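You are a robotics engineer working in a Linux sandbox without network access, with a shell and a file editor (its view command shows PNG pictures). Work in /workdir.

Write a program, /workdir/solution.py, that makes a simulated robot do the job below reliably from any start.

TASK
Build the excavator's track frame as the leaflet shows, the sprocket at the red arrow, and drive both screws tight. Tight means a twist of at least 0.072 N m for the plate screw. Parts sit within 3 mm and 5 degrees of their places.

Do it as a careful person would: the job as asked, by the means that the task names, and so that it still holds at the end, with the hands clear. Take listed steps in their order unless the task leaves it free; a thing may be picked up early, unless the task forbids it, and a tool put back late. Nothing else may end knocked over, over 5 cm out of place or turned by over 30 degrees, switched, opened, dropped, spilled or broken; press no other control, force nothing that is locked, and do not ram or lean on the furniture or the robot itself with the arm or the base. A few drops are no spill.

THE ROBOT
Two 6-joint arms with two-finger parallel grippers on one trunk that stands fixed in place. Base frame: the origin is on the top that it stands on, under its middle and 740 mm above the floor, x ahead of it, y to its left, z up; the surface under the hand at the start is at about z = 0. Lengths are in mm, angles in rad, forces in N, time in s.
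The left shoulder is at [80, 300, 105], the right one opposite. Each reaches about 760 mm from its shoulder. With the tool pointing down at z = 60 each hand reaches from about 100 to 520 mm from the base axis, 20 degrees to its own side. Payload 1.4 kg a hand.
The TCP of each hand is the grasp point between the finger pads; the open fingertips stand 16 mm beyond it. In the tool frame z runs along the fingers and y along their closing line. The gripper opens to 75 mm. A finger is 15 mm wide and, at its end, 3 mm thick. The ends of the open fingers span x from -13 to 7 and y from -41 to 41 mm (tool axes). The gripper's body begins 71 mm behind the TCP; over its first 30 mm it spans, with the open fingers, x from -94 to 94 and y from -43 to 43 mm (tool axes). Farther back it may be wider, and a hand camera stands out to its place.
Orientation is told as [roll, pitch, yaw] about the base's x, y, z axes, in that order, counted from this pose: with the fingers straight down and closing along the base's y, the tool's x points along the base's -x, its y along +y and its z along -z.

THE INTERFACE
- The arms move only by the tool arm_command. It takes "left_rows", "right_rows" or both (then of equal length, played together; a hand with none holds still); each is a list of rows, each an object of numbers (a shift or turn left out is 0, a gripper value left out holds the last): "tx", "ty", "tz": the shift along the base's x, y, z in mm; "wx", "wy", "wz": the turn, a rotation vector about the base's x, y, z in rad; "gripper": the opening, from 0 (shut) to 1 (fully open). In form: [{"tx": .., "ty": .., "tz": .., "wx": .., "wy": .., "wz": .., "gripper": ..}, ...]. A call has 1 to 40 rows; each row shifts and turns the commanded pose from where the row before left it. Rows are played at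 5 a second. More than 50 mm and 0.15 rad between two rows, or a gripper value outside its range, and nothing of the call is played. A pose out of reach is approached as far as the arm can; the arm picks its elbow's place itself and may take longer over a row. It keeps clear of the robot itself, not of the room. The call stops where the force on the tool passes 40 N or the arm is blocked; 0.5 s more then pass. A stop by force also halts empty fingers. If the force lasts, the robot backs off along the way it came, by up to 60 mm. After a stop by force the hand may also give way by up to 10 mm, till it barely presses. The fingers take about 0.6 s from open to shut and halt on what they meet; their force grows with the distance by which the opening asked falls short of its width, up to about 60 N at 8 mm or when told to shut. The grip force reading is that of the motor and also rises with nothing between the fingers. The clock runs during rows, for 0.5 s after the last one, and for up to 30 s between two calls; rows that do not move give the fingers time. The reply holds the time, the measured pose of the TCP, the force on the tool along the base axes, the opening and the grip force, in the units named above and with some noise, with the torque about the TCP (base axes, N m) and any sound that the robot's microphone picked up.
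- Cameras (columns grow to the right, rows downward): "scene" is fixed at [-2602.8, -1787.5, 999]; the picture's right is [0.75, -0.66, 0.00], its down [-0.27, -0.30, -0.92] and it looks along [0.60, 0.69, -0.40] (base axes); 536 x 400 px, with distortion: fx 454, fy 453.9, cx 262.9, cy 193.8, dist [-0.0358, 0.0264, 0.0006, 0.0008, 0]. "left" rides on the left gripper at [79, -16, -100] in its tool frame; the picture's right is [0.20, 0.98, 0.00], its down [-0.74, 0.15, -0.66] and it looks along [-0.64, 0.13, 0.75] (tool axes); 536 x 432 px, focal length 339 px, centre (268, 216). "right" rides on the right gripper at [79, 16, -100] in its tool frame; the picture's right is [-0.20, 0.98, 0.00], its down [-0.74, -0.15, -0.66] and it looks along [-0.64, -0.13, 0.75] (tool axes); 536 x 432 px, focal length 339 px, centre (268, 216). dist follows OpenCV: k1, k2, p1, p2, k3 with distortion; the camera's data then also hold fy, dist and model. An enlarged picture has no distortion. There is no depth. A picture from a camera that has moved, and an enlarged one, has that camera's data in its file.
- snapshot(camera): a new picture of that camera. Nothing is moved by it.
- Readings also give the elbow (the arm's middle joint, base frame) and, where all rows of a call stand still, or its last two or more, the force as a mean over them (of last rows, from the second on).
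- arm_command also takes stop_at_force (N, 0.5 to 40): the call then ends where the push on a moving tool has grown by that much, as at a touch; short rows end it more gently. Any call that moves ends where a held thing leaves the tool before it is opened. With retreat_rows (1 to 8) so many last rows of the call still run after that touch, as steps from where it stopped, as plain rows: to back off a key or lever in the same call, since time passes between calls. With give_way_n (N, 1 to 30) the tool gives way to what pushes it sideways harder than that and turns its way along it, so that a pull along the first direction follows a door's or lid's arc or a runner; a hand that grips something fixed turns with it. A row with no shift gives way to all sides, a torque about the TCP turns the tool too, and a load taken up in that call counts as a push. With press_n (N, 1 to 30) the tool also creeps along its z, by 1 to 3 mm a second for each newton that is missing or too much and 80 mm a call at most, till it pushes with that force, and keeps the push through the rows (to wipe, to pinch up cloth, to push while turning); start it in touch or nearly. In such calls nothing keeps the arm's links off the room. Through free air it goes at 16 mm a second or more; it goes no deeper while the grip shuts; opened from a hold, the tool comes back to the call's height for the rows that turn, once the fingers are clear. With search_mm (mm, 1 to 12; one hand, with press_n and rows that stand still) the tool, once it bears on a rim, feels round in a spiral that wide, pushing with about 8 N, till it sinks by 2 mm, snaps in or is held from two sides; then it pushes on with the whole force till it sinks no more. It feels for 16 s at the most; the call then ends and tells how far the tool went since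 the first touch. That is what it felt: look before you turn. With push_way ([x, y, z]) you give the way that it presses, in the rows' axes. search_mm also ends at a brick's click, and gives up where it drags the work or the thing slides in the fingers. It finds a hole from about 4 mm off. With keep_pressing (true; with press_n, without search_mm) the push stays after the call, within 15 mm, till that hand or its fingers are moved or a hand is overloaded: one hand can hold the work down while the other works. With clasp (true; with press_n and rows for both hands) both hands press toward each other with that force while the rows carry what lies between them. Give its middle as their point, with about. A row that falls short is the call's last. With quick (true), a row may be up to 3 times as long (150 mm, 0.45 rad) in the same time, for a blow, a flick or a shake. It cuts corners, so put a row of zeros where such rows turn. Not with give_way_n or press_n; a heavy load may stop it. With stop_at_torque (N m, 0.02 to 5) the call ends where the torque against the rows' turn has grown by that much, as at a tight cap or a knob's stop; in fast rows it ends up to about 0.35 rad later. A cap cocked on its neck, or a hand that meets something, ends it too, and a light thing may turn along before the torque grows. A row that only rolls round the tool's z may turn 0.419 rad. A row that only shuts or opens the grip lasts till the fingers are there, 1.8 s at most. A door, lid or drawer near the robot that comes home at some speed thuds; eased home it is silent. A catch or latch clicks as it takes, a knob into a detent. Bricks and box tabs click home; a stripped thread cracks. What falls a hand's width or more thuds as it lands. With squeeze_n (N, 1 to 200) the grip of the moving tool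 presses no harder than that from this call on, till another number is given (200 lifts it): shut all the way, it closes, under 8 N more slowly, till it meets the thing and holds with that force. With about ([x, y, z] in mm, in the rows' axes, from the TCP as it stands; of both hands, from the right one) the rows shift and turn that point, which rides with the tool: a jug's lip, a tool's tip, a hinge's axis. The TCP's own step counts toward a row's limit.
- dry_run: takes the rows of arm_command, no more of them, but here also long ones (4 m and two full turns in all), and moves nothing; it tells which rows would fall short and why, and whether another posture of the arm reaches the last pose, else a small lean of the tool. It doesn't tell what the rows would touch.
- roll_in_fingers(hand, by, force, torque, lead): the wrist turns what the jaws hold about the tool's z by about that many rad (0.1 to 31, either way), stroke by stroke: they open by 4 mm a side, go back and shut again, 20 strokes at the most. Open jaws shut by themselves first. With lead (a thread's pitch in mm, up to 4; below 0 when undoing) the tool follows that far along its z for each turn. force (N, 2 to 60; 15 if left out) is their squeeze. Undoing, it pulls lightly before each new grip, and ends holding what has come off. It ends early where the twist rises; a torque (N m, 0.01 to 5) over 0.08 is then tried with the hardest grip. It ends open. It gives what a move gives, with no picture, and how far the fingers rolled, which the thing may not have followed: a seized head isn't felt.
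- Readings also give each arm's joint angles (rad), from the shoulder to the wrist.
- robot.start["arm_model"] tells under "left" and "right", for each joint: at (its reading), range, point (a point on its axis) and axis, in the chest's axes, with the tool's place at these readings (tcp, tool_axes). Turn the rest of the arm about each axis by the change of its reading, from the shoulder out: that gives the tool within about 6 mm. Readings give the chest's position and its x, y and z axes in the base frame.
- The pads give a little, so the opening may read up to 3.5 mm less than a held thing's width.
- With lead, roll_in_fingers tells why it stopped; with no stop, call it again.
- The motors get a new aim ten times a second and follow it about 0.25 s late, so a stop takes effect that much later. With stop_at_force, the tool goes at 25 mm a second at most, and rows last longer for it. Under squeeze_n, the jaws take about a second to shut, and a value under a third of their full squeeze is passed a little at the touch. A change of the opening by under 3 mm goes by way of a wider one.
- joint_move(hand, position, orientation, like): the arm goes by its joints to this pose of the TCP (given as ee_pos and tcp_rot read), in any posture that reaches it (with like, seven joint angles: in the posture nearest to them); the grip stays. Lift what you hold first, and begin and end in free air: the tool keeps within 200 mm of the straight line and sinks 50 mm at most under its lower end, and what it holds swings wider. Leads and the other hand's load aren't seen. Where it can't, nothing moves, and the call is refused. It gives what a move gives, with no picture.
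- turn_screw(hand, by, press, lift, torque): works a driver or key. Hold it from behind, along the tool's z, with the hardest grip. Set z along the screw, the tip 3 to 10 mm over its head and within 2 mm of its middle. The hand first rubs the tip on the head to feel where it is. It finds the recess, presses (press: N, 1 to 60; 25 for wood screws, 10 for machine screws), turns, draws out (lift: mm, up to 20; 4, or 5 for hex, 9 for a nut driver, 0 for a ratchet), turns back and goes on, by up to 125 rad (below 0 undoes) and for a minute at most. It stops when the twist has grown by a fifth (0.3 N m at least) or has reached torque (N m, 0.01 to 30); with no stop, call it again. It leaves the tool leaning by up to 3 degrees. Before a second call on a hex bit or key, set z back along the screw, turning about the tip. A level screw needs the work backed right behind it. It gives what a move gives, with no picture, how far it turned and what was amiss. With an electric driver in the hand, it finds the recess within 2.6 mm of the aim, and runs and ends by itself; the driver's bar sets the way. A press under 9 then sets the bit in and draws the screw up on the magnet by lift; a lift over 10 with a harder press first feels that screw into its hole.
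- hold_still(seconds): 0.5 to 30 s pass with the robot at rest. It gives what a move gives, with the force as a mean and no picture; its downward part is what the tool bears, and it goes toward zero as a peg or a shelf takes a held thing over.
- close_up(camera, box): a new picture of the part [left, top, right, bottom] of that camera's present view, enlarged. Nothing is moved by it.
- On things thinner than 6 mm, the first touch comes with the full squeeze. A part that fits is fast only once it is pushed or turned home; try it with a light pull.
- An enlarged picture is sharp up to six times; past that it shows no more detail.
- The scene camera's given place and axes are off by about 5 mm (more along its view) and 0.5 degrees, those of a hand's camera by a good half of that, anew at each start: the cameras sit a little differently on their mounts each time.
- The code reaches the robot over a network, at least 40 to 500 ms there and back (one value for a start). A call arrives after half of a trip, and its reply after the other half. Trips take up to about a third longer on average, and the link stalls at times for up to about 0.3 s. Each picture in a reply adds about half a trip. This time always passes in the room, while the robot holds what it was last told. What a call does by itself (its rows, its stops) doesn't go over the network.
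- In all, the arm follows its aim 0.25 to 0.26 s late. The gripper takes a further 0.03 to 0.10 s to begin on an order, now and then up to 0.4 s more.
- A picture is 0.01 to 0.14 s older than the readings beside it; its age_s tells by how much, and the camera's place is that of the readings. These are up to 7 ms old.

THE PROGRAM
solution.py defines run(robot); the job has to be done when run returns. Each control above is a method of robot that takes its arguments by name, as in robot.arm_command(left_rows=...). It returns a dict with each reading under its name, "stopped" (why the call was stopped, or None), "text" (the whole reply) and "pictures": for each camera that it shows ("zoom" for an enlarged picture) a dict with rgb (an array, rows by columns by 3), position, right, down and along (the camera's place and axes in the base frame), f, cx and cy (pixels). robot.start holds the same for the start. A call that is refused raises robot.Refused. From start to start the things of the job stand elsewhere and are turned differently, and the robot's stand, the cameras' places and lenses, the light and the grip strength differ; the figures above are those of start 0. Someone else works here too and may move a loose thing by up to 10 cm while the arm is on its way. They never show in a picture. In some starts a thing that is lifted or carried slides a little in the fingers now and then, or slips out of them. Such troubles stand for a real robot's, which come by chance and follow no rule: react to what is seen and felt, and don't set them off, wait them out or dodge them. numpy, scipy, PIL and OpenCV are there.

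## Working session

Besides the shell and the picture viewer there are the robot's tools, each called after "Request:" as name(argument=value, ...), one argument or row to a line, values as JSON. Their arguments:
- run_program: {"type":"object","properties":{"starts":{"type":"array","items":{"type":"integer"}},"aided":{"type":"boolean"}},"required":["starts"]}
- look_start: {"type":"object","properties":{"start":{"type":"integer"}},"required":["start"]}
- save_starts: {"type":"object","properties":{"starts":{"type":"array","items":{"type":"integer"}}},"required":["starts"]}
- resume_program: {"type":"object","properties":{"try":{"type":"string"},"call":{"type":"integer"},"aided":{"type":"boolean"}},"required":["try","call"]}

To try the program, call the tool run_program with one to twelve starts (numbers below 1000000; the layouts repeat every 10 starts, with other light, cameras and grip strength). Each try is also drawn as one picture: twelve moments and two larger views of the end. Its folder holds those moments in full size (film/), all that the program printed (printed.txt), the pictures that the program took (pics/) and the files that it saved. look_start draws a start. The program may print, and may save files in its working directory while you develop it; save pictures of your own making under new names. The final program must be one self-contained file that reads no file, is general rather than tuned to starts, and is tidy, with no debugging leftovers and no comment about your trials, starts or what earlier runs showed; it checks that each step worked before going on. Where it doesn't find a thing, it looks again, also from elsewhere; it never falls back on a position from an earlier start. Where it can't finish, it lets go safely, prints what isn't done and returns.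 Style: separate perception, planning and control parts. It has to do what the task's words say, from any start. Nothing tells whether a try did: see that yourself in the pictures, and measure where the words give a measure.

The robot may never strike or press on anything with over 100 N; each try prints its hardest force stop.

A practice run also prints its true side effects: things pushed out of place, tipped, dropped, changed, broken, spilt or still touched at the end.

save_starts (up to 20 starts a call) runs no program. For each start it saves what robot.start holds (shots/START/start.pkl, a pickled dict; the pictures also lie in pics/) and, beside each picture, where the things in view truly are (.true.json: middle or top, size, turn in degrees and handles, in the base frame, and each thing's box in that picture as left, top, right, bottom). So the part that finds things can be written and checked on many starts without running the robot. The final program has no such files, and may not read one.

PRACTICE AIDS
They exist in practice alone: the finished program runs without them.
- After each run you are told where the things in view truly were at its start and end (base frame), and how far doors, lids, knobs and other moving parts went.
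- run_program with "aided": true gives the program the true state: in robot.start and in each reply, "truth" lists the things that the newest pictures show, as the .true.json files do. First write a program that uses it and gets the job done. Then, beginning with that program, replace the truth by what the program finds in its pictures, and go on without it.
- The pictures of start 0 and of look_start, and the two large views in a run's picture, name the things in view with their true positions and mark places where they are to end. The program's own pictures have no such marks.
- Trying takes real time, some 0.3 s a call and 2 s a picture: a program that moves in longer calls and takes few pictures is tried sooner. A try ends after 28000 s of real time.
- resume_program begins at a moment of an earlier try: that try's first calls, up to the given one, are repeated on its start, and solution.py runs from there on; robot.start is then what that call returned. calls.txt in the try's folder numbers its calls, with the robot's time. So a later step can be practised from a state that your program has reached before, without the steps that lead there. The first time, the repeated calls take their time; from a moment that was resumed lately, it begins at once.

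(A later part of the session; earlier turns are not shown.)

```bash
cd /workdir; cat src/d_fit.py src/e_scene.py
```

```text
from b_shapes import *
from c_arm import *
# ======================================================================================================
# Perception: fitting the known shapes to pictures
# ======================================================================================================

PICTURE_SIZE = np.array([536, 432])


class View:
    """A picture from a hand's camera, with what is needed to tell where that camera really was."""

    def __init__(self, picture, arm, q, opening):
        self.rgb = picture["rgb"]
        self.f = picture["f"]
        self.centre = np.array([picture["cx"], picture["cy"]]) - 0.5
        self.arm, self.opening = arm, opening
        self.posture = arm.posture(q)
        self.reading = read_camera(picture) @ inverse(arm.given_mount)
        lab = cv2.cvtColor(self.rgb.astype(np.float32) / 255, cv2.COLOR_RGB2Lab) * np.float32([1, 1.3, 1.3])
        self.lab = cv2.GaussianBlur(lab, (0, 0), 0.7)
        self.gripper = gripper_solids(round(opening))
        self.update()

    def update(self):
        """Places the camera by the arm's present calibration."""
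        self.tool = self.arm.real(self.posture, self.reading)
        self.camera = self.tool @ self.arm.camera_on_tool
        self.eye = self.camera[:3, 3]

    def pixels(self, points):
        local = (np.asarray(points, float) - self.eye) @ self.camera[:3, :3]
        return local[..., :2] / np.maximum(local[..., 2:], 1.0) * self.f + self.centre

    def rays(self, pixels):
        flat = (np.asarray(pixels, float) - self.centre) / self.f
        return unit(np.concatenate([flat, np.ones_like(flat[..., :1])], -1) @ self.camera[:3, :3].T)

    def on_level(self, pixels, z):
        rays = self.rays(pixels)
        return self.eye + rays * (z - self.eye[2]) / np.minimum(rays[..., 2:], -1e-3)

    def in_picture(self, pixels, border=3):
        return np.all((pixels > border) & (pixels < np.array(self.rgb.shape[1::-1]) - 1 - border), -1)

    def in_sight(self, points, others=(), margin=0.7):
        """Which points lie in the picture, hidden neither by the gripper nor by the other (shape, pose) things."""
        seen = self.in_picture(self.pixels(points))
        for solids, place in [(self.gripper, self.tool)] + [(shape.solids, place) for shape, place in others]:
            back = inverse(place)
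            seen &= unhidden(apply(back, points), apply(back, self.eye), solids, margin)
        return seen

    def outline(self, shape, place, others=()):
        """The shape's edge points as seen here: their places in the room and the picture, and their normals."""
        edges = shape.edges(apply(inverse(place), self.eye))
        points, tangents = apply(place, edges[:, :3]), edges[:, 3:] @ place[:3, :3].T
        if shape is not FINGERTIPS:
            seen = self.in_sight(points, others)
            points, tangents = points[seen], tangents[seen]
        pixels = self.pixels(points)
        return points, pixels, unit(self.pixels(points + 0.1 * tangents) - pixels)[:, ::-1] * (1, -1)

    def edge_peaks(self, pixels, normals, reach):
        """Along each normal: the offsets of the colour steps, and their strengths."""
        offsets = np.arange(-reach - 2, reach + 3)
        tangents = normals[:, ::-1] * (1, -1)
        grid = (pixels[:, None, None] + normals[:, None, None] * offsets[:, None, None]
                + tangents[:, None, None] * np.array([-1.3, 0, 1.3])[:, None])
        colours = cv2.remap(self.lab, grid.reshape(len(pixels), -1, 2).astype(np.float32), None, cv2.INTER_LINEAR,
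                            borderMode=cv2.BORDER_REPLICATE).reshape(len(pixels), len(offsets), 3, 3).mean(2)
        slope = np.linalg.norm(colours[:, 2:] - colours[:, :-2], axis=2) / 2
        before, at, after = slope[:, :-2], slope[:, 1:-1], slope[:, 2:]
        peak = (at >= before) & (at > after) & (at > 0.6)
        between = (before - after) / np.minimum(2 * (before - 2 * at + after), -1e-9)
        return offsets[2:-2] + np.where(peak, between, 0), np.where(peak, at, 0)

    @cached_property
    def edge_field(self):
        """Edge strength and direction at each pixel, as the two parts of a doubled angle."""
        lab = cv2.GaussianBlur(self.lab, (0, 0), 0.8)
        gx, gy = cv2.Sobel(lab, -1, 1, 0) / 8, cv2.Sobel(lab, -1, 0, 1) / 8
        xx, yy, xy = (gx * gx).sum(2), (gy * gy).sum(2), (gx * gy).sum(2)
        gain = 1 / (xx + yy + 1.5 ** 2)
        return [cv2.GaussianBlur(part * gain, (0, 0), 1.0) for part in (xx - yy, 2 * xy)]

    def match(self, pixels, normals, reach):
        """How well these edge points meet the picture's edges at each shift of up to reach pixels."""
        size = 2 * reach + 1
        pixels = pixels.round().astype(int)
        corner = pixels.min(0)
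        span = pixels.max(0) - corner + 1
        total = np.zeros((size, size), np.float32)
        weights = (normals[:, 0] ** 2 - normals[:, 1] ** 2, 2 * normals[:, 0] * normals[:, 1])
        for part, weight in zip(self.edge_field, weights):
            kernel = np.zeros(span[::-1], np.float32)
            np.add.at(kernel, tuple((pixels - corner).T[::-1]), weight)
            window = cv2.warpAffine(part, np.float32([[1, 0, reach - corner[0]], [0, 1, reach - corner[1]]]),
                                    tuple(int(n) for n in span + size - 1), flags=cv2.INTER_NEAREST)
            total += cv2.matchTemplate(window, kernel, cv2.TM_CCORR)
        return total / len(pixels)


@dataclass
class Fit:
    pose: np.ndarray
    share: float = 0.0
    count: int = 0
    information: np.ndarray = None

    @property
    def good(self):
        return self.share > 0.55 and self.count > 20


def search(view, shape, guess, reach, turns=(0.0,), scales=(1.0,), others=(), level=False):
    """The pose within reach (mm) of the guess at which the shape's edges best meet the picture's.

    The guess is swung about the camera, or with level it slides over the table; it is tried at each turn about
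    the line of sight (the upright, with level) and at each scale.
    """
    points = view.outline(shape, guess, others)[0]
    if len(points) < 10:
        return guess, 0.0
    middle = points.mean(0)
    sight = middle - view.eye
    reach = int(np.ceil(reach * view.f / norm(sight)))
    best = (guess, -1.0)
    for angle, scale in itertools.product(turns, scales):
        centre = view.eye + sight / scale
        tried = shifted(turned_about(middle, turn((UP if level else unit(sight)) * angle)) @ guess, centre - middle)
        points, pixels, normals = view.outline(shape, tried, others)
        if len(points) < 10:
            continue
        scores = view.match(pixels, normals, reach)
        row, column = np.unravel_index(scores.argmax(), scores.shape)
        if scores[row, column] > best[1]:
            pixel = view.pixels(centre) + (column - reach, row - reach)
            move = (pose(view.on_level(pixel, centre[2]) - centre) if level
                    else turned_about(view.eye, turn_between(unit(sight), view.rays(pixel))))
            best = (move @ tried, float(scores[row, column]))
    return best


def refine(views, shape, guess, spread, others=(), widths=(4, 2.5, 1.5, 1, 0.8), expected=None):
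    """Draws the shape's edges onto those in the pictures.

    spread tells how far (shifts and turns along the room's axes) the pose may lie from the expected one.
    """
    expected = guess if expected is None else expected
    prior = np.diag(1 / np.square(spread)) if np.ndim(spread) == 1 else np.linalg.inv(spread)
    place = guess
    for width in widths:
        rows, misses, strengths = [], [], []
        for view in views:
            points, pixels, normals = view.outline(shape, place, others)
            if not len(points):
                continue
            offsets, strength = view.edge_peaks(pixels, normals, int(2.5 * width) + 1)
            liking = np.sqrt(np.minimum(strength, 10)) * np.exp(-offsets ** 2 / (2 * (1.5 * width) ** 2))
            chosen = np.arange(len(points)), liking.argmax(1)
            local = (points - view.eye) @ view.camera[:3, :3]
            pull = np.column_stack([normals, -(normals * local[:, :2]).sum(1) / local[:, 2]])
            pull = (pull * view.f / local[:, 2:]) @ view.camera[:3, :3].T
            rows.append(np.hstack([pull, np.cross(points - place[:3, 3], pull)]))
            misses.append(offsets[chosen])
            strengths.append(strength[chosen])
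        if not rows:
            return Fit(guess, information=prior)
        jacobian, miss, strength = np.vstack(rows), np.concatenate(misses), np.concatenate(strengths)
        away, step = difference(place, expected), np.zeros(6)
        for _ in range(5):
            weight = np.minimum(strength, 3) / 3 / (1 + ((miss - jacobian @ step) / (0.7 * width + 0.3)) ** 2) ** 2
            information = jacobian.T @ (jacobian * weight[:, None])
            step = np.linalg.solve(information + prior, jacobian.T @ (weight * miss) - prior @ away)
        place = nudged(place, step)
    met = (np.abs(miss - jacobian @ step) < 1.2) & (strength > 0)
    return Fit(place, float(met.mean()), int(met.sum()), information)


def fit_sheet_freely(view, shape, guess, others=()):
    """The pose of the frame or the plate in a picture of an arm whose calibration can't be trusted yet."""
    spread = [20] * 3 + [0.1] * 3
    guess = search(view, shape, guess, 10 + 0.16 * norm(guess[:3, 3] - view.eye), np.radians(np.arange(-9, 10, 1.5)),
                   (0.9, 0.95, 1, 1.05, 1.1), others)[0]
    guess = refine([view], shape, guess, spread, others, (5, 3, 2, 1.2)).pose
    guess = search(view, shape, guess, 6, np.radians([-1, 0, 1]), (0.98, 1, 1.02), others)[0]
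    return refine([view], shape, guess, spread, others, (3, 2, 1.2, 0.8, 0.8))


def fit_lying(views, shape, guess, reach, turns, others=()):
    """The pose of a thing that rests level near the guess, searched in the first picture and refined in all."""
    guess = search(views[0], shape, guess, reach, turns, others=others, level=True)[0]
    return refine(views, shape, guess, [5, 5, 1.0, 0.006, 0.006, 0.1], others)


def fit_held(view, shape, guess, others=()):
    """The pose of a part between the fingers, where it may have slid or swung about their closing line."""
    across = view.tool[:3, 1]
    spread = np.zeros((6, 6))
    spread[:3, :3] = 2.0 ** 2 * np.eye(3) - (2.0 ** 2 - 0.5 ** 2) * np.outer(across, across)
    spread[3:, 3:] = 0.02 ** 2 * np.eye(3) + 0.04 ** 2 * np.outer(across, across) + np.outer(guess[:3, 2], guess[:3, 2])
    best = None
    for swing in (0, -0.15, 0.15, -0.3, 0.3):
        swung = turned_about(apply(guess, UP * shape.height * 0.7), turn(across * swing)) @ guess
        found = search(view, shape, swung, 5, others=others)[0]
        fit = refine([view], shape, found, spread, others, (5, 3.5, 2.5, 1.5, 1, 0.8), pose(found[:3, 3], swung[:3, :3]))
        if best is None or fit.share > best.share + 0.03:
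            best = fit
        if best.share > 0.8:
            break
    return best


def fit_on_pin(view, shape, seat, heights, others=()):
    """The pose of a part on a pin or in a hole, where it may be stuck at about one of these heights over its seat."""
    fits = []
    for height in heights:
        guess = shifted(seat, height * UP)
        found = search(view, shape, guess, 2.5, shape.turns, others=others, level=True)[0]
        fits.append(refine([view], shape, found, [0.4, 0.4, 3, 0.02, 0.02, 1], others, expected=pose(guess[:3, 3], found[:3, :3])))
        if fits[-1].share > 0.8:
            break
    return max(fits, key=lambda fit: fit.share)


def camera_mount(view):
    """The camera's pose on the tool, as a picture of the open fingertips shows it."""
    guess = search(view, FINGERTIPS, view.tool, 10, np.radians([-1, 0, 1]), np.arange(0.92, 1.09, 0.02))[0]
    fit = refine([view], FINGERTIPS, guess, [10] * 3 + [0.006] * 3, widths=(2, 1.2, 0.8, 0.8))
    return shifted(view.arm.mount, FINGERTIP - apply(inverse(view.tool) @ fit.pose, FINGERTIP))


class Sighting:
    """A thing's pose relative to the camera of one picture, and how sure that is."""

    def __init__(self, view, thing, fit):
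        self.view, self.thing = view, thing
        self.relative = inverse(view.camera) @ fit.pose
        centre, size = fit.pose[:3, 3], thing.shape.radius
        lever = np.eye(6)
        lever[:3, 3:] = np.cross(centre - apply(view.tool, (0, 0, -130)), np.eye(3)).T
        play = lever @ np.diag(np.square([0.25] * 3 + [0.002] * 3)) @ lever.T
        depth = np.r_[(centre - view.eye) * 0.15 / size, 0, 0, 0]
        lean = np.diag(np.square([0, 0, 0] + [0.4 / size] * 3))
        noise = np.linalg.inv(fit.information + 1e-4 * np.eye(6)) + play + np.outer(depth, depth) + lean
        self.whiten = np.linalg.inv(np.linalg.cholesky(noise))


def learn(arm, sightings, unmeasured):
    """Calibrates the arm by its sightings, and with it measures where the unmeasured things lie on their levels.

    Returns for each sighting how many standard deviations of it stay unexplained.
    """
    count, level_moves = len(arm.errors), np.eye(6)[:, [0, 1, 5]]
    prior = np.diag(np.r_[1 / arm.ERROR_SPREAD ** 2, [1e-6] * 3 * len(unmeasured)])
    for attempt in range(7):
        normal, gradient, unexplained = prior.copy(), prior[:, :count] @ (arm.USUAL_ERRORS - arm.errors), []
        for sighting in sightings:
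            view = sighting.view
            view.update()
            seen = view.camera @ sighting.relative
            miss = sighting.whiten @ difference(sighting.thing.pose, seen)
            jacobian = sighting.whiten @ np.hstack([arm.sensitivity(view.posture, view.tool, seen[:3, 3])]
                                                   + [-level_moves * (thing is sighting.thing) for thing in unmeasured])
            unexplained.append(norm(miss) / 6 ** 0.5)
            weight = 1 / (1 + (unexplained[-1] / 2.5) ** 2) if attempt > 1 else 1.0
            normal += weight * jacobian.T @ jacobian
            gradient += weight * jacobian.T @ miss
        step = np.linalg.solve(normal, gradient)
        arm.errors = arm.errors + step[:count]
        for thing, move in zip(unmeasured, step[count:].reshape(-1, 3)):
            thing.pose = nudged(thing.pose, level_moves @ move)
    arm.certainty = np.linalg.inv(np.linalg.inv(normal)[:count, :count])
    return np.array(unexplained)
from d_fit import *
# ======================================================================================================
# Perception: what stands on the table
# ======================================================================================================

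WORK_MIDDLE = np.array([150.0, -150.0, 0.0])
MAP_CELL = 4.0
MAP = np.dstack([*np.meshgrid(np.arange(-300, 900, MAP_CELL), np.arange(-900, 900, MAP_CELL)), np.zeros((450, 300))])


def disc(diameter):
    size = int(diameter) // 2 * 2 + 1
    return cv2.getStructuringElement(cv2.MORPH_ELLIPSE, (size, size))


def morph(mask, operation, diameter):
    return cv2.morphologyEx(mask.astype(np.uint8), operation, disc(diameter)) > 0


def log_colours(rgb):
    """Per pixel the logarithms of green, of red over green and of blue over green."""
    logs = np.log(cv2.GaussianBlur(rgb.astype(np.float32), (0, 0), 1.0) + 6)
    return np.dstack([logs[..., 1], logs[..., 0] - logs[..., 1], logs[..., 2] - logs[..., 1]])


def sample(view, image, points):
    """The image's values where the view shows these points; zero outside of it."""
    pixels = view.pixels(points).astype(np.float32)
    values = cv2.remap(image.astype(np.float32), pixels.reshape(-1, pixels.shape[-2], 2), None, cv2.INTER_NEAREST)
    return values.reshape(pixels.shape[:-1] + image.shape[2:])


def covered(view, hulls, margin=0):
    """The pixels that these convex sets of points cover, and those up to margin pixels around them."""
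    mask = np.zeros(view.rgb.shape[:2], np.uint8)
    for points in hulls:
        ahead = points[(points - view.eye) @ view.camera[:3, 2] > 20]
        if len(ahead) > 2:
            cv2.fillConvexPoly(mask, cv2.convexHull(view.pixels(ahead).round().astype(np.int32)), 1)
    return morph(mask, cv2.MORPH_DILATE, 2 * margin + 1)


def behind_gripper(view):
    return covered(view, [apply(view.tool, solid.corners) for solid in view.gripper], view.f / 60)


class TableColour:
    """The green of the table's top as one camera shows it."""

    def __init__(self, views):
        colours = np.vstack([log_colours(view.rgb)[~behind_gripper(view) & (view.rgb.max(2) < 250)][::7] for view in views])
        colours = colours[(colours[:, 1] + colours[:, 2] / 2 < 0) & (colours[:, 0] > np.median(colours[:, 0]) - 0.4)]
        counts, reds, blues = np.histogram2d(colours[:, 1], colours[:, 2], np.arange(-0.8, 0.6, 0.02))
        row, column = np.unravel_index(cv2.GaussianBlur(counts, (0, 0), 1).argmax(), counts.shape)
        self.green = np.median(colours[np.linalg.norm(colours[:, 1:] - (reds[row], blues[column]), axis=1) < 0.05], 0)

    def relative(self, view):
        return log_colours(view.rgb) - self.green

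    def table(self, view):
        light, red, blue = self.relative(view).transpose(2, 0, 1)
        washed_out = (view.rgb[..., 1] > 250) & (view.rgb[..., 2] > 200) & (self.green[0] > np.log(215))
        return (np.hypot(red, blue) < 0.09) & (light > -0.7) | washed_out

    def pale(self, view):
        """Paper, and the floor beyond the table's edge."""
        light, red, blue = self.relative(view).transpose(2, 0, 1)
        return (light > -0.25) & (red - blue < 0.4)


def find_sheets(view, colour):
    """Frame and side plate, found by their red arrows: (shape, fit) for each that the view shows."""
    relative, table, open_view = colour.relative(view), colour.table(view), ~behind_gripper(view)
    red = relative[..., 1] > np.where(relative[..., 2] > -0.25, 0.45, 0.7)
    _, _, stats, centres = cv2.connectedComponentsWithStats(red.astype(np.uint8))
    inner, outer = sheet_rim(6) * (0.92, 0.7, 1), sheet_rim(6) * (1.1, 1.4, 1)
    found = []
    for area, centre in zip(stats[1:, cv2.CC_STAT_AREA], centres[1:]):
        area *= (norm(view.on_level(centre, 0) - view.eye) / view.f) ** 2
        if not 100 < area < 700:
            continue
        around = view.on_level(centre, 0) + circle_edge(0, 0, 0, 16, 12)[:, :3]
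        yellow = np.median(sample(view, relative[..., 1] - relative[..., 2], around)) > 0.22
        shape, level, face = (PLATE, REST_LEVEL, PLATE_THICKNESS) if yellow else (FRAME, 0.0, SHEET)
        arrow = view.on_level(centre, level + face) - face * UP
        places = [flat_pose(*arrow[:2], yaw, level) @ pose((*-ARROW.mean(0), 0)) for yaw in np.radians(np.arange(0, 360, 3))]
        votes = np.where(table, 1.0, -1.0) * open_view
        inside, outside = (sample(view, votes, np.array([apply(place, ring) for place in places])).mean(1)
                           for ring in (inner, outer))
        best = np.argmax(outside - inside)
        if outside[best] > 0.15 and inside[best] < -0.4:
            fit = fit_sheet_freely(view, shape, places[best])
            if fit.share > 0.6 and fit.count > 80:
                found.append((shape, fit))
    return found


def bulky(mask, scale):
    """What of a mask (scale: mm a pixel) belongs to things far larger than the loose parts."""
    inner = cv2.distanceTransform(mask.astype(np.uint8), cv2.DIST_L2, 3) * scale > 36
    return mask & (cv2.distanceTransform((~inner).astype(np.uint8), cv2.DIST_L2, 3) * scale < 56)


@dataclass
class Overview:
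    """A picture from high above the table, with its camera's table colour and the robot's parts that stand in it."""
    view: View
    colour: TableColour
    robot: list

    def open_to_view(self):
        return ~behind_gripper(self.view) & ~covered(self.view, self.robot, 3)

    def odd_pixels(self, sheets):
        """What differs from the bare table around it, and belongs neither to these hulls nor to anything bulky."""
        view, scale = self.view, self.view.eye[2] / self.view.f
        known = covered(view, sheets, 3 / scale) | ~self.open_to_view()
        table = self.colour.table(view)
        weight = (morph(table, cv2.MORPH_ERODE, 4 / scale) & ~known).astype(np.float32)
        weighted = np.dstack([view.lab * weight[..., None], weight])
        ground = cv2.GaussianBlur(weighted, (0, 0), 5 / scale) + 0.02 * cv2.blur(weighted, (int(80 / scale),) * 2)
        odd = np.linalg.norm(view.lab - ground[..., :3] / (ground[..., 3:] + 1e-6), axis=2) > 9
        large = morph(bulky(~morph(table, cv2.MORPH_OPEN, 5 / scale) & ~known, scale), cv2.MORPH_DILATE, 6 / scale)
        return morph(odd, cv2.MORPH_CLOSE, 4 / scale) & ~known & ~large


def thickest_spot(view, odd):
    """The middle of the thickest patch of odd pixels and that patch, or None where only specks are left."""
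    scale = view.eye[2] / view.f
    depth = cv2.distanceTransform(odd.astype(np.uint8), cv2.DIST_L2, 3) * scale
    row, column = np.unravel_index(depth.argmax(), depth.shape)
    if depth[row, column] < 1.7:
        return None
    rows, columns = np.indices(odd.shape)
    labels = cv2.connectedComponents(odd.astype(np.uint8))[1]
    patch = (labels == labels[row, column]) & (np.hypot(rows - row, columns - column) * scale < 45)
    return np.array([columns[patch].mean(), rows[patch].mean()]), patch


def fit_part(view, shape, pixel, reach, lying=False, level=0.0):
    """The best pose of a part that stands or lies within reach (mm) of what the view shows at that pixel."""
    rest = shifted(shape.lying if lying else pose(), level * UP)
    middle = apply(rest, UP * shape.height / 2)
    guess = shifted(rest, view.on_level(pixel, middle[2]) - middle)
    return fit_lying([view], shape, guess, reach, np.radians(np.arange(0, 360, 12)) if lying else shape.turns)


def identify(view, colour, pixel, reach):
    """The part that an enlarged picture shows near that pixel, on the table or in the screw block; or None."""
    def located(shape, lying):
        fit = fit_part(view, shape, pixel, reach, lying)
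        if fit.share < 0.62 or fit.count < 25:
            return None
        hull, scale = Thing(shape, fit.pose).hull, norm(fit.pose[:3, 3] - view.eye) / view.f
        around = covered(view, [hull], 5 / scale) & ~covered(view, [hull], 1.5 / scale)
        if colour.table(view)[around].mean() > 0.4:
            return shape, fit
        if shape is SCREW and not lying and colour.pale(view)[around].mean() < 0.3:
            return shape, fit_part(view, shape, view.pixels(hull.mean(0)), 4, level=BLOCK_LEVEL)
        return None

    for lying in (False, True):
        found = list(filter(None, (located(shape, lying) for shape in PARTS if shape.rests_on or not lying)))
        if found:
            shape, fit = max(found, key=lambda item: item[1].count * item[1].share ** 2)
            return Thing(shape, fit.pose)
    return None


class TableMap:
    """Where the table has been seen bare, and what stands on it elsewhere."""

    def __init__(self):
        self.bare = np.zeros(MAP.shape[:2], bool)
        self.times_seen, self.times_pale = np.zeros((2, *MAP.shape[:2]))

    def add(self, overview):
        view, colour, clear = overview.view, overview.colour, overview.open_to_view()
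        self.bare |= sample(view, clear & morph(colour.table(view), cv2.MORPH_OPEN, view.f / 100), MAP) > 0
        self.times_seen += sample(view, clear, MAP)
        self.times_pale += sample(view, clear & colour.pale(view), MAP)

    @staticmethod
    def at(cells, points):
        index = ((np.asarray(points)[..., :2] - MAP[0, 0, :2]) / MAP_CELL).round().astype(int)
        index = np.clip(index, 0, np.array(cells.shape[::-1]) - 1)
        return cells[index[..., 1], index[..., 0]]

    def clutter(self, known):
        """Upright columns (x, y, radius, top) that fill what stands on the table apart from the known hulls.

        Small things are blocks; bulky ones are as tall as the screwdrivers or, where pale, slope like the leaflet.
        """
        free = np.zeros(self.bare.shape, np.uint8)
        for hull in known:
            cv2.fillConvexPoly(free, cv2.convexHull(((hull - MAP[0, 0])[:, :2] / MAP_CELL).round().astype(np.int32)), 1)
        free = self.bare | morph(free, cv2.MORPH_DILATE, 24 / MAP_CELL)
        unseen, paleness = self.times_seen == 0, self.times_pale / np.maximum(self.times_seen, 1)
        taken = morph(~unseen & ~free, cv2.MORPH_OPEN, 3)
        pale = cv2.blur(paleness * taken, (21, 21)) > 0.3 * cv2.blur(1.0 * taken, (21, 21))
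        tall, sloping = bulky(taken, MAP_CELL) & ~pale, bulky(taken | unseen, MAP_CELL) & taken & pale
        points = MAP[::3, ::3][(taken | unseen)[::3, ::3]]
        toward_robot = points[:, None] - unit(points - WORK_MIDDLE)[:, None] * np.arange(0, 200, MAP_CELL)[:, None]
        behind_edge = np.cumsum(self.at(free, toward_robot), axis=1) == 0
        on_slope = (self.at(sloping, toward_robot) & behind_edge).any(1) & ~behind_edge[:, -1]
        tops = np.select([self.at(tall, points), on_slope, self.at(taken & ~sloping, points)],
                         [230, 1.4 * MAP_CELL * behind_edge.sum(1), 19])
        return np.column_stack([points[:, :2], np.full(len(points), 8.0), tops])[tops > 0]
```

```bash
cd /workdir; cat src/f_plan.py
```

```text
from e_scene import *
# ======================================================================================================
# Planning: room for the arm, its ways, its grasps and the places to look from
# ======================================================================================================

TRAVEL_LEVEL = 75.0
ROOMY, REACH = 25.0, 680.0
BEST_MERIT, FAIR_MERIT, TILT_COST, RELAY_COST = 21.0, 6.0, 14.0, 5.0
LEEWAYS = (1.0, 6.0, 12.0)
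TILTS = (0, 0.15, -0.15, 0.3, -0.3, 0.45, -0.45, 0.6, -0.6, 0.75)
TILTS_AT_FALLEN = (0.7, 0.6, 0.8)
PLATE_OPENING, SCREW_OPENING = 72.0, 17.0
FOLDED = np.array([0.0, -0.3, 1.5, 1.48, np.pi / 2, 0.0])
TUCKED = np.array([0.0, -0.36, 2.19, 1.31, np.pi / 2, 0.0])
PARKED = FOLDED + (-0.8, 0, 0, 0, 0, 0)
NEAR_OVERLOOKS = [np.array([azimuth, -0.3, 1.5, 1.48, 0.965, 1.9]) for azimuth in (-1.6, -1.05, -0.5, 0.05, 0.55, 1.0)]
FAR_OVERLOOKS = ([np.array([azimuth, -0.3, 1.5, 1.1, 0.965, 1.9]) for azimuth in (0.3, -0.3, -0.9)]
                 + [np.array([azimuth, -0.3, 1.5, 1.48, 2.18, -1.9]) for azimuth in (-0.9, -0.3, 0.3)])
MAST = [(0, 0, 50, 105)] + [(0.35 * (130 - top), 0, 26, top) for top in range(160, 640, 60)]
ARM_BASE = np.array([(0, 0, 45, 130)] + [(x, y, 9, 55) for x in np.linspace(-30, 30, 5) for y in np.linspace(-94, 94, 17)])
FINGER_BALLS = np.array([(-3.5, 1.7, 14, 2), (3, 1.7, 14, 2), (-12, 2.3, 6, 2.5), (-4, 2.3, 6, 2.5), (3, 2.3, 6, 2.5),
                         (-17, 4, -8, 4), (-7, 4, -8, 4), (2, 4, -8, 4), (-20, 8, -24, 9), (-3, 8, -24, 9),
                         (-26, 13, -44, 14), (-7, 13, -44, 14)])
BODY_BALLS = np.array([(x, y, -79, 23) for x in (-52, -16) for y in (-62, -21, 21, 62)]
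                      + [(-66, 0, -92, 28), (-43, 0, -118, 44), (-43, 0, -165, 40), (25, 0, -115, 24),
                         (76, -14, -108, 26), (76, 14, -108, 26)], float)
LINK_BALLS = [(1, 0.6, 32), (2, 0, 40), (2, 0.25, 32), (2, 0.5, 32), (2, 0.75, 32), (3, 0, 40), (4, 0, 38)]


def arm_balls(arm, q, opening, load=()):
    """Balls (x, y, z, radius) that fill the fingers, the load (given in the tool's frame), the hand and the arm."""
    reading, points, _ = arm.forward(q + arm.errors[arm.OFFSET])
    base = arm.base_error()
    fingers = [(FINGER_BALLS + (0, opening / 2, 0, 0)) * (1, side, 1, 1) for side in (-1, 1)]
    hand = np.vstack(fingers + [np.reshape(load, (-1, 4)), BODY_BALLS])
    links = [(*apply(base, points[i] + part * (points[i + 1] - points[i])), radius) for i, part, radius in LINK_BALLS]
    return np.vstack([np.column_stack([apply(base @ reading, hand[:, :3]), hand[:, 3]]), links])


def load_balls(shape, held):
    """Balls that fill what the hand holds, in the tool's frame."""
    if shape is PLATE:
        rim = sheet_rim(25) + 2 * UP
        return np.column_stack([apply(held, rim), np.full(len(rim), 3.0)])
    return [(*apply(held, UP * shape.height / 2), min(np.hypot(shape.radius, shape.height / 2), 20))]


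def robot_hulls(postures):
    """Convex sets of points that cover the mast and, for each (arm, q), that arm up to its wrist."""
    cube = Convex.box(*[(-40, 40)] * 3).corners
    hulls = [Cylinder(58, 0, 110).hull] + [Cylinder(34, top - 65, top, x, y).hull for x, y, _, top in MAST[1:6]]
    for arm, q in postures:
        joints = arm.forward(q)[1]
        hulls += [Convex.box((-44, 44), (-110, 110), (0, 8)).corners + arm.base, Cylinder(48, 0, 140).hull + arm.base,
                  np.vstack([cube + joints[1], cube + joints[2]])]
    return hulls


def gap_to(balls, columns):
    """The least gap between the balls and upright columns (x, y, radius, top), up to 80 mm."""
    low, high = balls[:, :2].min(0) - 200, balls[:, :2].max(0) + 200
    columns = columns[np.all((columns[:, :2] > low) & (columns[:, :2] < high), axis=1)]
    across = np.hypot(balls[:, :1] - columns[:, 0], balls[:, 1:2] - columns[:, 1]) - columns[:, 2]
    above = balls[:, 2:3] - columns[:, 3]
    gaps = np.where((across > 0) & (above > 0), np.hypot(across, above), np.maximum(across, above)) - balls[:, 3:]
    return float(gaps.min(initial=80))


def clearance(balls, columns):
    """The least gap between the balls and the columns or, behind the fingers, the table."""
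    large = balls[balls[:, 3] > 20]
    return float((large[:, 2] - large[:, 3]).min(initial=gap_to(balls, columns)))


def body_columns(arm):
    """The mast and the place of the other arm."""
    return np.array(MAST + [(arm.base[0], -arm.base[1], 115, 400)])


def leeway(arm, postures):
    """How far (mm) the tool may stray before the robot stops it for its own body's sake; it is asked where that is near."""
    for q in postures:
        balls = arm_balls(arm, q, 0)
        if arm.radius(balls[0]) < 270 or gap_to(balls, body_columns(arm)) < 45:
            return arm.leeway(postures[0], postures[-1])
    return LEEWAYS[-1]


def keeps_clear(arm, postures):
    return leeway(arm, postures) >= LEEWAYS[1]


def plan_ways(arm, start, goal, opening, columns, load=()):
    """Lists of joint readings that lead to the goal clear of the columns: the plain and roomy ones first."""
    def gap(a, b):
        least = np.inf
        for part in np.linspace(0, 1, int(np.abs(b - a).max() / 0.06) + 3)[1:-1]:
            balls = arm_balls(arm, a + part * (b - a), opening, load)
            least = min(least, clearance(balls, columns), (balls[:, 2] - balls[:, 3]).min() - 15)
        return least

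    def drawn(q, posture, part):
        return q + part * (posture - q) * (0, 1, 1, 1, 1, 0)

    ways = [[], [drawn((start + goal) / 2, FOLDED, 0.4)]]
    ways += [[drawn(start, posture, part), drawn(goal, posture, part)]
             for posture, part in ((FOLDED, 0.25), (FOLDED, 0.5), (FOLDED, 1), (TUCKED, 0.5), (TUCKED, 1))]
    ways += [[drawn(q, posture, part) for q in (start, np.r_[azimuth, goal[1:5], roll], goal)]
             for posture, part in ((FOLDED, 0.4), (FOLDED, 1), (TUCKED, 1))
             for azimuth, roll in ((start[0], goal[5]), (goal[0], start[5]), (start[0], 0), (goal[0], 0))]
    ways += [[drawn(start, first, 1), drawn(q, first, 1), drawn(q, second, 1), drawn(goal, second, 1)]
             for first, second, q in ((FOLDED, TUCKED, np.r_[1.0, goal[1:]]), (TUCKED, FOLDED, np.r_[1.0, start[1:]]))]
    at_ends = min([clearance(arm_balls(arm, q, opening, load), columns) for q in (start, goal)] + [ROOMY])
    cramped = []
    for way in ways:
        least = min(gap(a, b) for a, b in zip([start] + way, way + [goal]))
        if least > at_ends - 0.3 * abs(at_ends):
            yield way + [goal]
        elif least > min(at_ends, 4) - 4:
            cramped.append((least, way + [goal]))
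    yield from (way for _, way in sorted(cramped, key=lambda item: -item[0]))


@dataclass
class Grasp:
    """A pose and opening of the tool at a thing, the joint readings above and at it, its gap to others, and its merit."""
    tool: np.ndarray
    opening: float
    postures: list
    gap: float
    merit: float


def tips_at(point, rotation):
    return pose(np.asarray(point) - rotation @ FINGERTIP, rotation)


def raised_to(tool, level):
    """The tool's pose straight above, with the fingertips at that level."""
    return shifted(tool, (level - apply(tool, FINGERTIP)[2]) * UP)


def above(arm, tool):
    """The joint readings straight above that pose, at the travel level or as near to it as the arm reaches."""
    postures = (arm.solve(raised_to(tool, TRAVEL_LEVEL - less)) for less in range(0, 35, 4))
    return next((q for q in postures if q is not None), None)


def judge_grasp(arm, tool, opening, columns, lift=TRAVEL_LEVEL):
    """The grasp with its merit, or None where the arm can't come straight down to it from the lift level."""
    low = arm.solve(tool)
    high = None if low is None else arm.solve(raised_to(tool, lift), low)
    if high is None:
        return None
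    gap = min(clearance(arm_balls(arm, low + part * (high - low), opening), columns) for part in (0, 0.3, 1))
    slack = min(np.minimum(q - arm.low, arm.high - q).min() for q in (low, high))
    merit = (2 * min(gap, 6) + 0.5 * min(gap, 15) - TILT_COST * (np.pi - lean_of(tool)) - 1.2 * abs(low[5])
             + 10 * min(slack, 0.15) - 12 * sum(np.abs(low - q).max() < 0.3 for q in arm.failed))
    return Grasp(tool, opening, [high, low], gap, merit) if gap > -3 else None


def best_of(options):
    return max(filter(None, options), key=lambda option: option.merit, default=None)


def best_grasp(arm, grasps):
    """The best of these grasps once the leeway that the robot leaves them is counted in, or None."""
    best = None
    for grasp in sorted(filter(None, grasps), key=lambda grasp: -grasp.merit):
        if best and best.merit >= grasp.merit:
            break
        if room := leeway(arm, grasp.postures):
            grasp.merit -= np.interp(room, LEEWAYS, (35, 7, 0))
            best = best_of([best, grasp])
    return best


def plan_grasp(arm, point, tilt, opening, columns):
    """The best grasp at that tilt with the fingertips at that point, or None."""
    tools = [tips_at(point, hand_rotation(arm.azimuth(point) + side, tilt)) for side in np.radians(np.arange(-120, 121, 15))]
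    return best_grasp(arm, [judge_grasp(arm, tool, opening, columns) for tool in tools])


def pick_opening(shape):
    return shape.grip_width + 14


def release_opening(shape):
    return shape.grip_width + 8


def upright_tilt(held):
    """The tilt of the hand at which a part that it holds so stands upright."""
    return float(np.arctan2(-held[0, 2], -held[2, 2]))


def grip_pose(thing, rotation):
    """Where the tool, turned so, takes hold of a standing or a fallen part."""
    shape = thing.shape
    if not thing.lies:
        return tips_at(apply(thing.pose, UP * shape.grip_level), rotation)
    centre = apply(thing.pose, UP * (13.4 if shape is SCREW else shape.height / 2))
    tool = pose(centre - rotation @ (-2.0 * rotation[2, 0], 0, 13), rotation)
    return shifted(tool, max(0.0, 0.8 - apply(tool, [(5, 0, 16), (-5.5, 0, 16), (-15, 0, 6)])[:, 2].min()) * UP)


def top_heading(part):
    """The direction in which the top of a fallen part points."""
    return float(np.arctan2(part[1, 2], part[0, 2]))


def plan_pick(arm, thing, tilt, columns):
    """The best grasp that picks a part up, or None; at a fallen part a positive tilt swings the tips toward its foot."""
    opening = pick_opening(thing.shape)
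    if not thing.lies:
        return plan_grasp(arm, apply(thing.pose, UP * thing.shape.grip_level), tilt, opening, columns)
    rotations = hand_rotation(top_heading(thing.pose), -tilt), hand_rotation(top_heading(thing.pose) + np.pi, tilt)
    return best_grasp(arm, [judge_grasp(arm, grip_pose(thing, rotation), opening, columns) for rotation in rotations])


def plan_put(arm, load, foot, columns, lean=0.0):
    """The best grasp that sets the load with its foot at that point, upright to within lean, or None."""
    tilt = upright_tilt(load.pose)
    tilt -= np.clip(tilt, -lean, lean)
    if abs(tilt) > 0.85:
        return None
    return plan_grasp(arm, foot + load.shape.grip_level * UP, tilt, release_opening(load.shape), columns)


def rating(*merits):
    """The merit of several grasps in a row, in which the worst counts most."""
    return (min(merits) + float(np.mean(merits))) / 2


@dataclass
class Transfer:
    """How an arm takes a part from one place to another."""
    pick: Grasp
    put: Grasp

    @property
    def merit(self):
        return rating(self.pick.merit, self.put.merit)


def plan_transfer(arm, thing, foot, columns_there, columns_here, lean=0.0):
    """How the arm picks the part up and sets it with its foot at that point, upright to within lean; or None."""
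    best = None
    for tilt in TILTS_AT_FALLEN if thing.lies else TILTS:
        if best and best.merit > BEST_MERIT - TILT_COST * abs(tilt):
            break
        pick = plan_pick(arm, thing, tilt, columns_there)
        put = pick and plan_put(arm, Thing(thing.shape, inverse(pick.tool) @ thing.pose), foot, columns_here, lean)
        best = best_of([best, put and Transfer(pick, put)])
    return best


def plan_turning(arm, thing, spot, columns):
    """How the arm lays a fallen part at that spot with its top toward the arm, as it is best taken up; or None."""
    for tilt in (0, 0.3, -0.3, 0.6, -0.6):
        if pick := plan_pick(arm, thing, tilt, columns):
            swing = turn(UP * (arm.azimuth(spot) + np.pi - top_heading(thing.pose)))
            tools = [shifted(turned_about(thing.middle, turn(UP * side) @ swing) @ pick.tool, (spot - thing.middle) * (1, 1, 0))
                     for side in (0, -0.6, 0.6, -1.2, 1.2)]
            if put := best_grasp(arm, [judge_grasp(arm, tool, release_opening(thing.shape), columns) for tool in tools]):
                return Transfer(pick, put)
    return None


def plan_plate_hold(arm, plate, seat, columns):
    """The tool's pose on the side plate in which the arm can both lift it and lay it on its seat, or None."""
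    options = []
    for along, end, tilt in itertools.product((0, -46, 46), (0, np.pi), (0, 0.15, -0.15, 0.3, -0.3)):
        hold = tips_at((along, 0, max(-2, 1 - plate[2, 3]) + 5 * abs(tilt)), hand_rotation(end, tilt))
        pair = [judge_grasp(arm, place @ hold, PLATE_OPENING, columns, place[2, 3] + 30) for place in (plate, seat)]
        if all(pair):
            options.append((sum(grasp.merit for grasp in pair) - 0.4 * abs(along), hold, pair))
    options.sort(key=lambda option: -option[0])
    return next((hold for _, hold, pair in options if all(keeps_clear(arm, grasp.postures) for grasp in pair)), None)


def plan_stroke(arm, point, columns):
    """The first and the last yaw of the longest clockwise turn of the upright hand about this point, up to 3.3 rad."""
    def free(yaw):
        grasp = judge_grasp(arm, tips_at(point, hand_rotation(yaw)), SCREW_OPENING, columns, point[2] + 18)
        return bool(grasp) and grasp.gap > -1 and keeps_clear(arm, grasp.postures)

    yaws = arm.azimuth(point) + 0.15 * np.arange(13, -14, -1)
    longest = max((list(run) for is_free, run in itertools.groupby(yaws, free) if is_free), key=len, default=[0.0])
    spare = max(0, len(longest) - 22) // 2
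    return longest[spare], longest[-1 - spare]


def aimed_at(arm, point, rotation, distance, rise=0.3):
    """The tool's pose that has the point at that distance, in the part of the picture that the fingers leave free."""
    camera = pose(rotation=rotation) @ arm.mount
    return pose(point - camera[:3, 3] - distance * unit(camera[:3, 2] - rise * camera[:3, 1]), rotation)


def plan_views(arm, points, columns, margin, distances=(170, 230, 320), lowest=TRAVEL_LEVEL):
    """Joint readings from which the camera looks at one of the points with room to spare, from many sides."""
    views = []
    turns = itertools.product(np.radians([0, -35, 35, -70, 70, -105, 105]), (0, 0.25, 0.5, -0.3), (0, -0.45, 0.45))
    for index, ((yaw, tilt, roll), distance) in enumerate(itertools.product(turns, distances)):
        point = points[index % len(points)]
        rotation = hand_rotation(arm.azimuth(point) + yaw, tilt) @ turn((roll, 0, 0))
        tool = aimed_at(arm, point, rotation, distance)
        q = arm.solve(tool, margin=0.06) if apply(tool, FINGERTIP)[2] > lowest else None
        if q is not None and clearance(arm_balls(arm, q, 0), columns) > margin:
            eye = apply(tool, arm.mount[:3, 3])
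            line = np.linspace(point, eye, 12)[3:]
            if clearance(np.column_stack([line, np.full(len(line), 20)]), columns) > -10:
                views.append((q, point))
    return views


def most_telling(arm, views, work, count):
    """The few of these (q, point) views of one thing that best pin the tool down in the working postures."""
    size = len(arm.errors)

    def lesson(q, point):
        tool = arm.real_at(q)
        distance = norm(apply(tool, arm.mount[:3, 3]) - point)
        rows = np.hstack([arm.sensitivity(arm.posture(q), tool, point), -np.eye(6)[:, [0, 1, 5]]])
        rows /= np.r_[[0.003 * distance] * 3, [0.005] * 3][:, None]
        return rows.T @ rows

    def concern(q):
        tool = arm.real_at(q)
        rows = arm.sensitivity(arm.posture(q), tool, tool[:3, 3])[2:5] * np.array([[1], [150], [150]])
        return np.pad(rows.T @ rows, (0, 3))

    lessons, concerns = [lesson(*view) for view in views], sum(concern(q) for q in work)
    certainty, chosen = np.pad(arm.certainty, (0, 3)) + 1e-6 * np.eye(size + 3), []
    left = set(range(len(views)))
    while left and len(chosen) < count:
        best = min(left, key=lambda i: np.trace(np.linalg.solve(certainty + lessons[i], concerns)))
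        left.remove(best)
        if keeps_clear(arm, [views[best][0]]):
            certainty = certainty + lessons[best]
            chosen.append(views[best])
    return sorted(chosen, key=lambda view: view[0][5])


def working_postures(arm):
    """A spread of the postures in which the arm picks things up."""
    tools = [tips_at(arm.base + radius * heading(azimuth) + 10 * UP, hand_rotation(azimuth + yaw, tilt))
             for azimuth in arm.sense * np.array([-0.6, 0.3, 1.2])
             for radius, tilt in ((170, 0), (300, 0), (420, 0), (500, 0.35)) for yaw in (-1, 0, 1)]
    return [q for q in map(arm.solve, tools) if q is not None]
```

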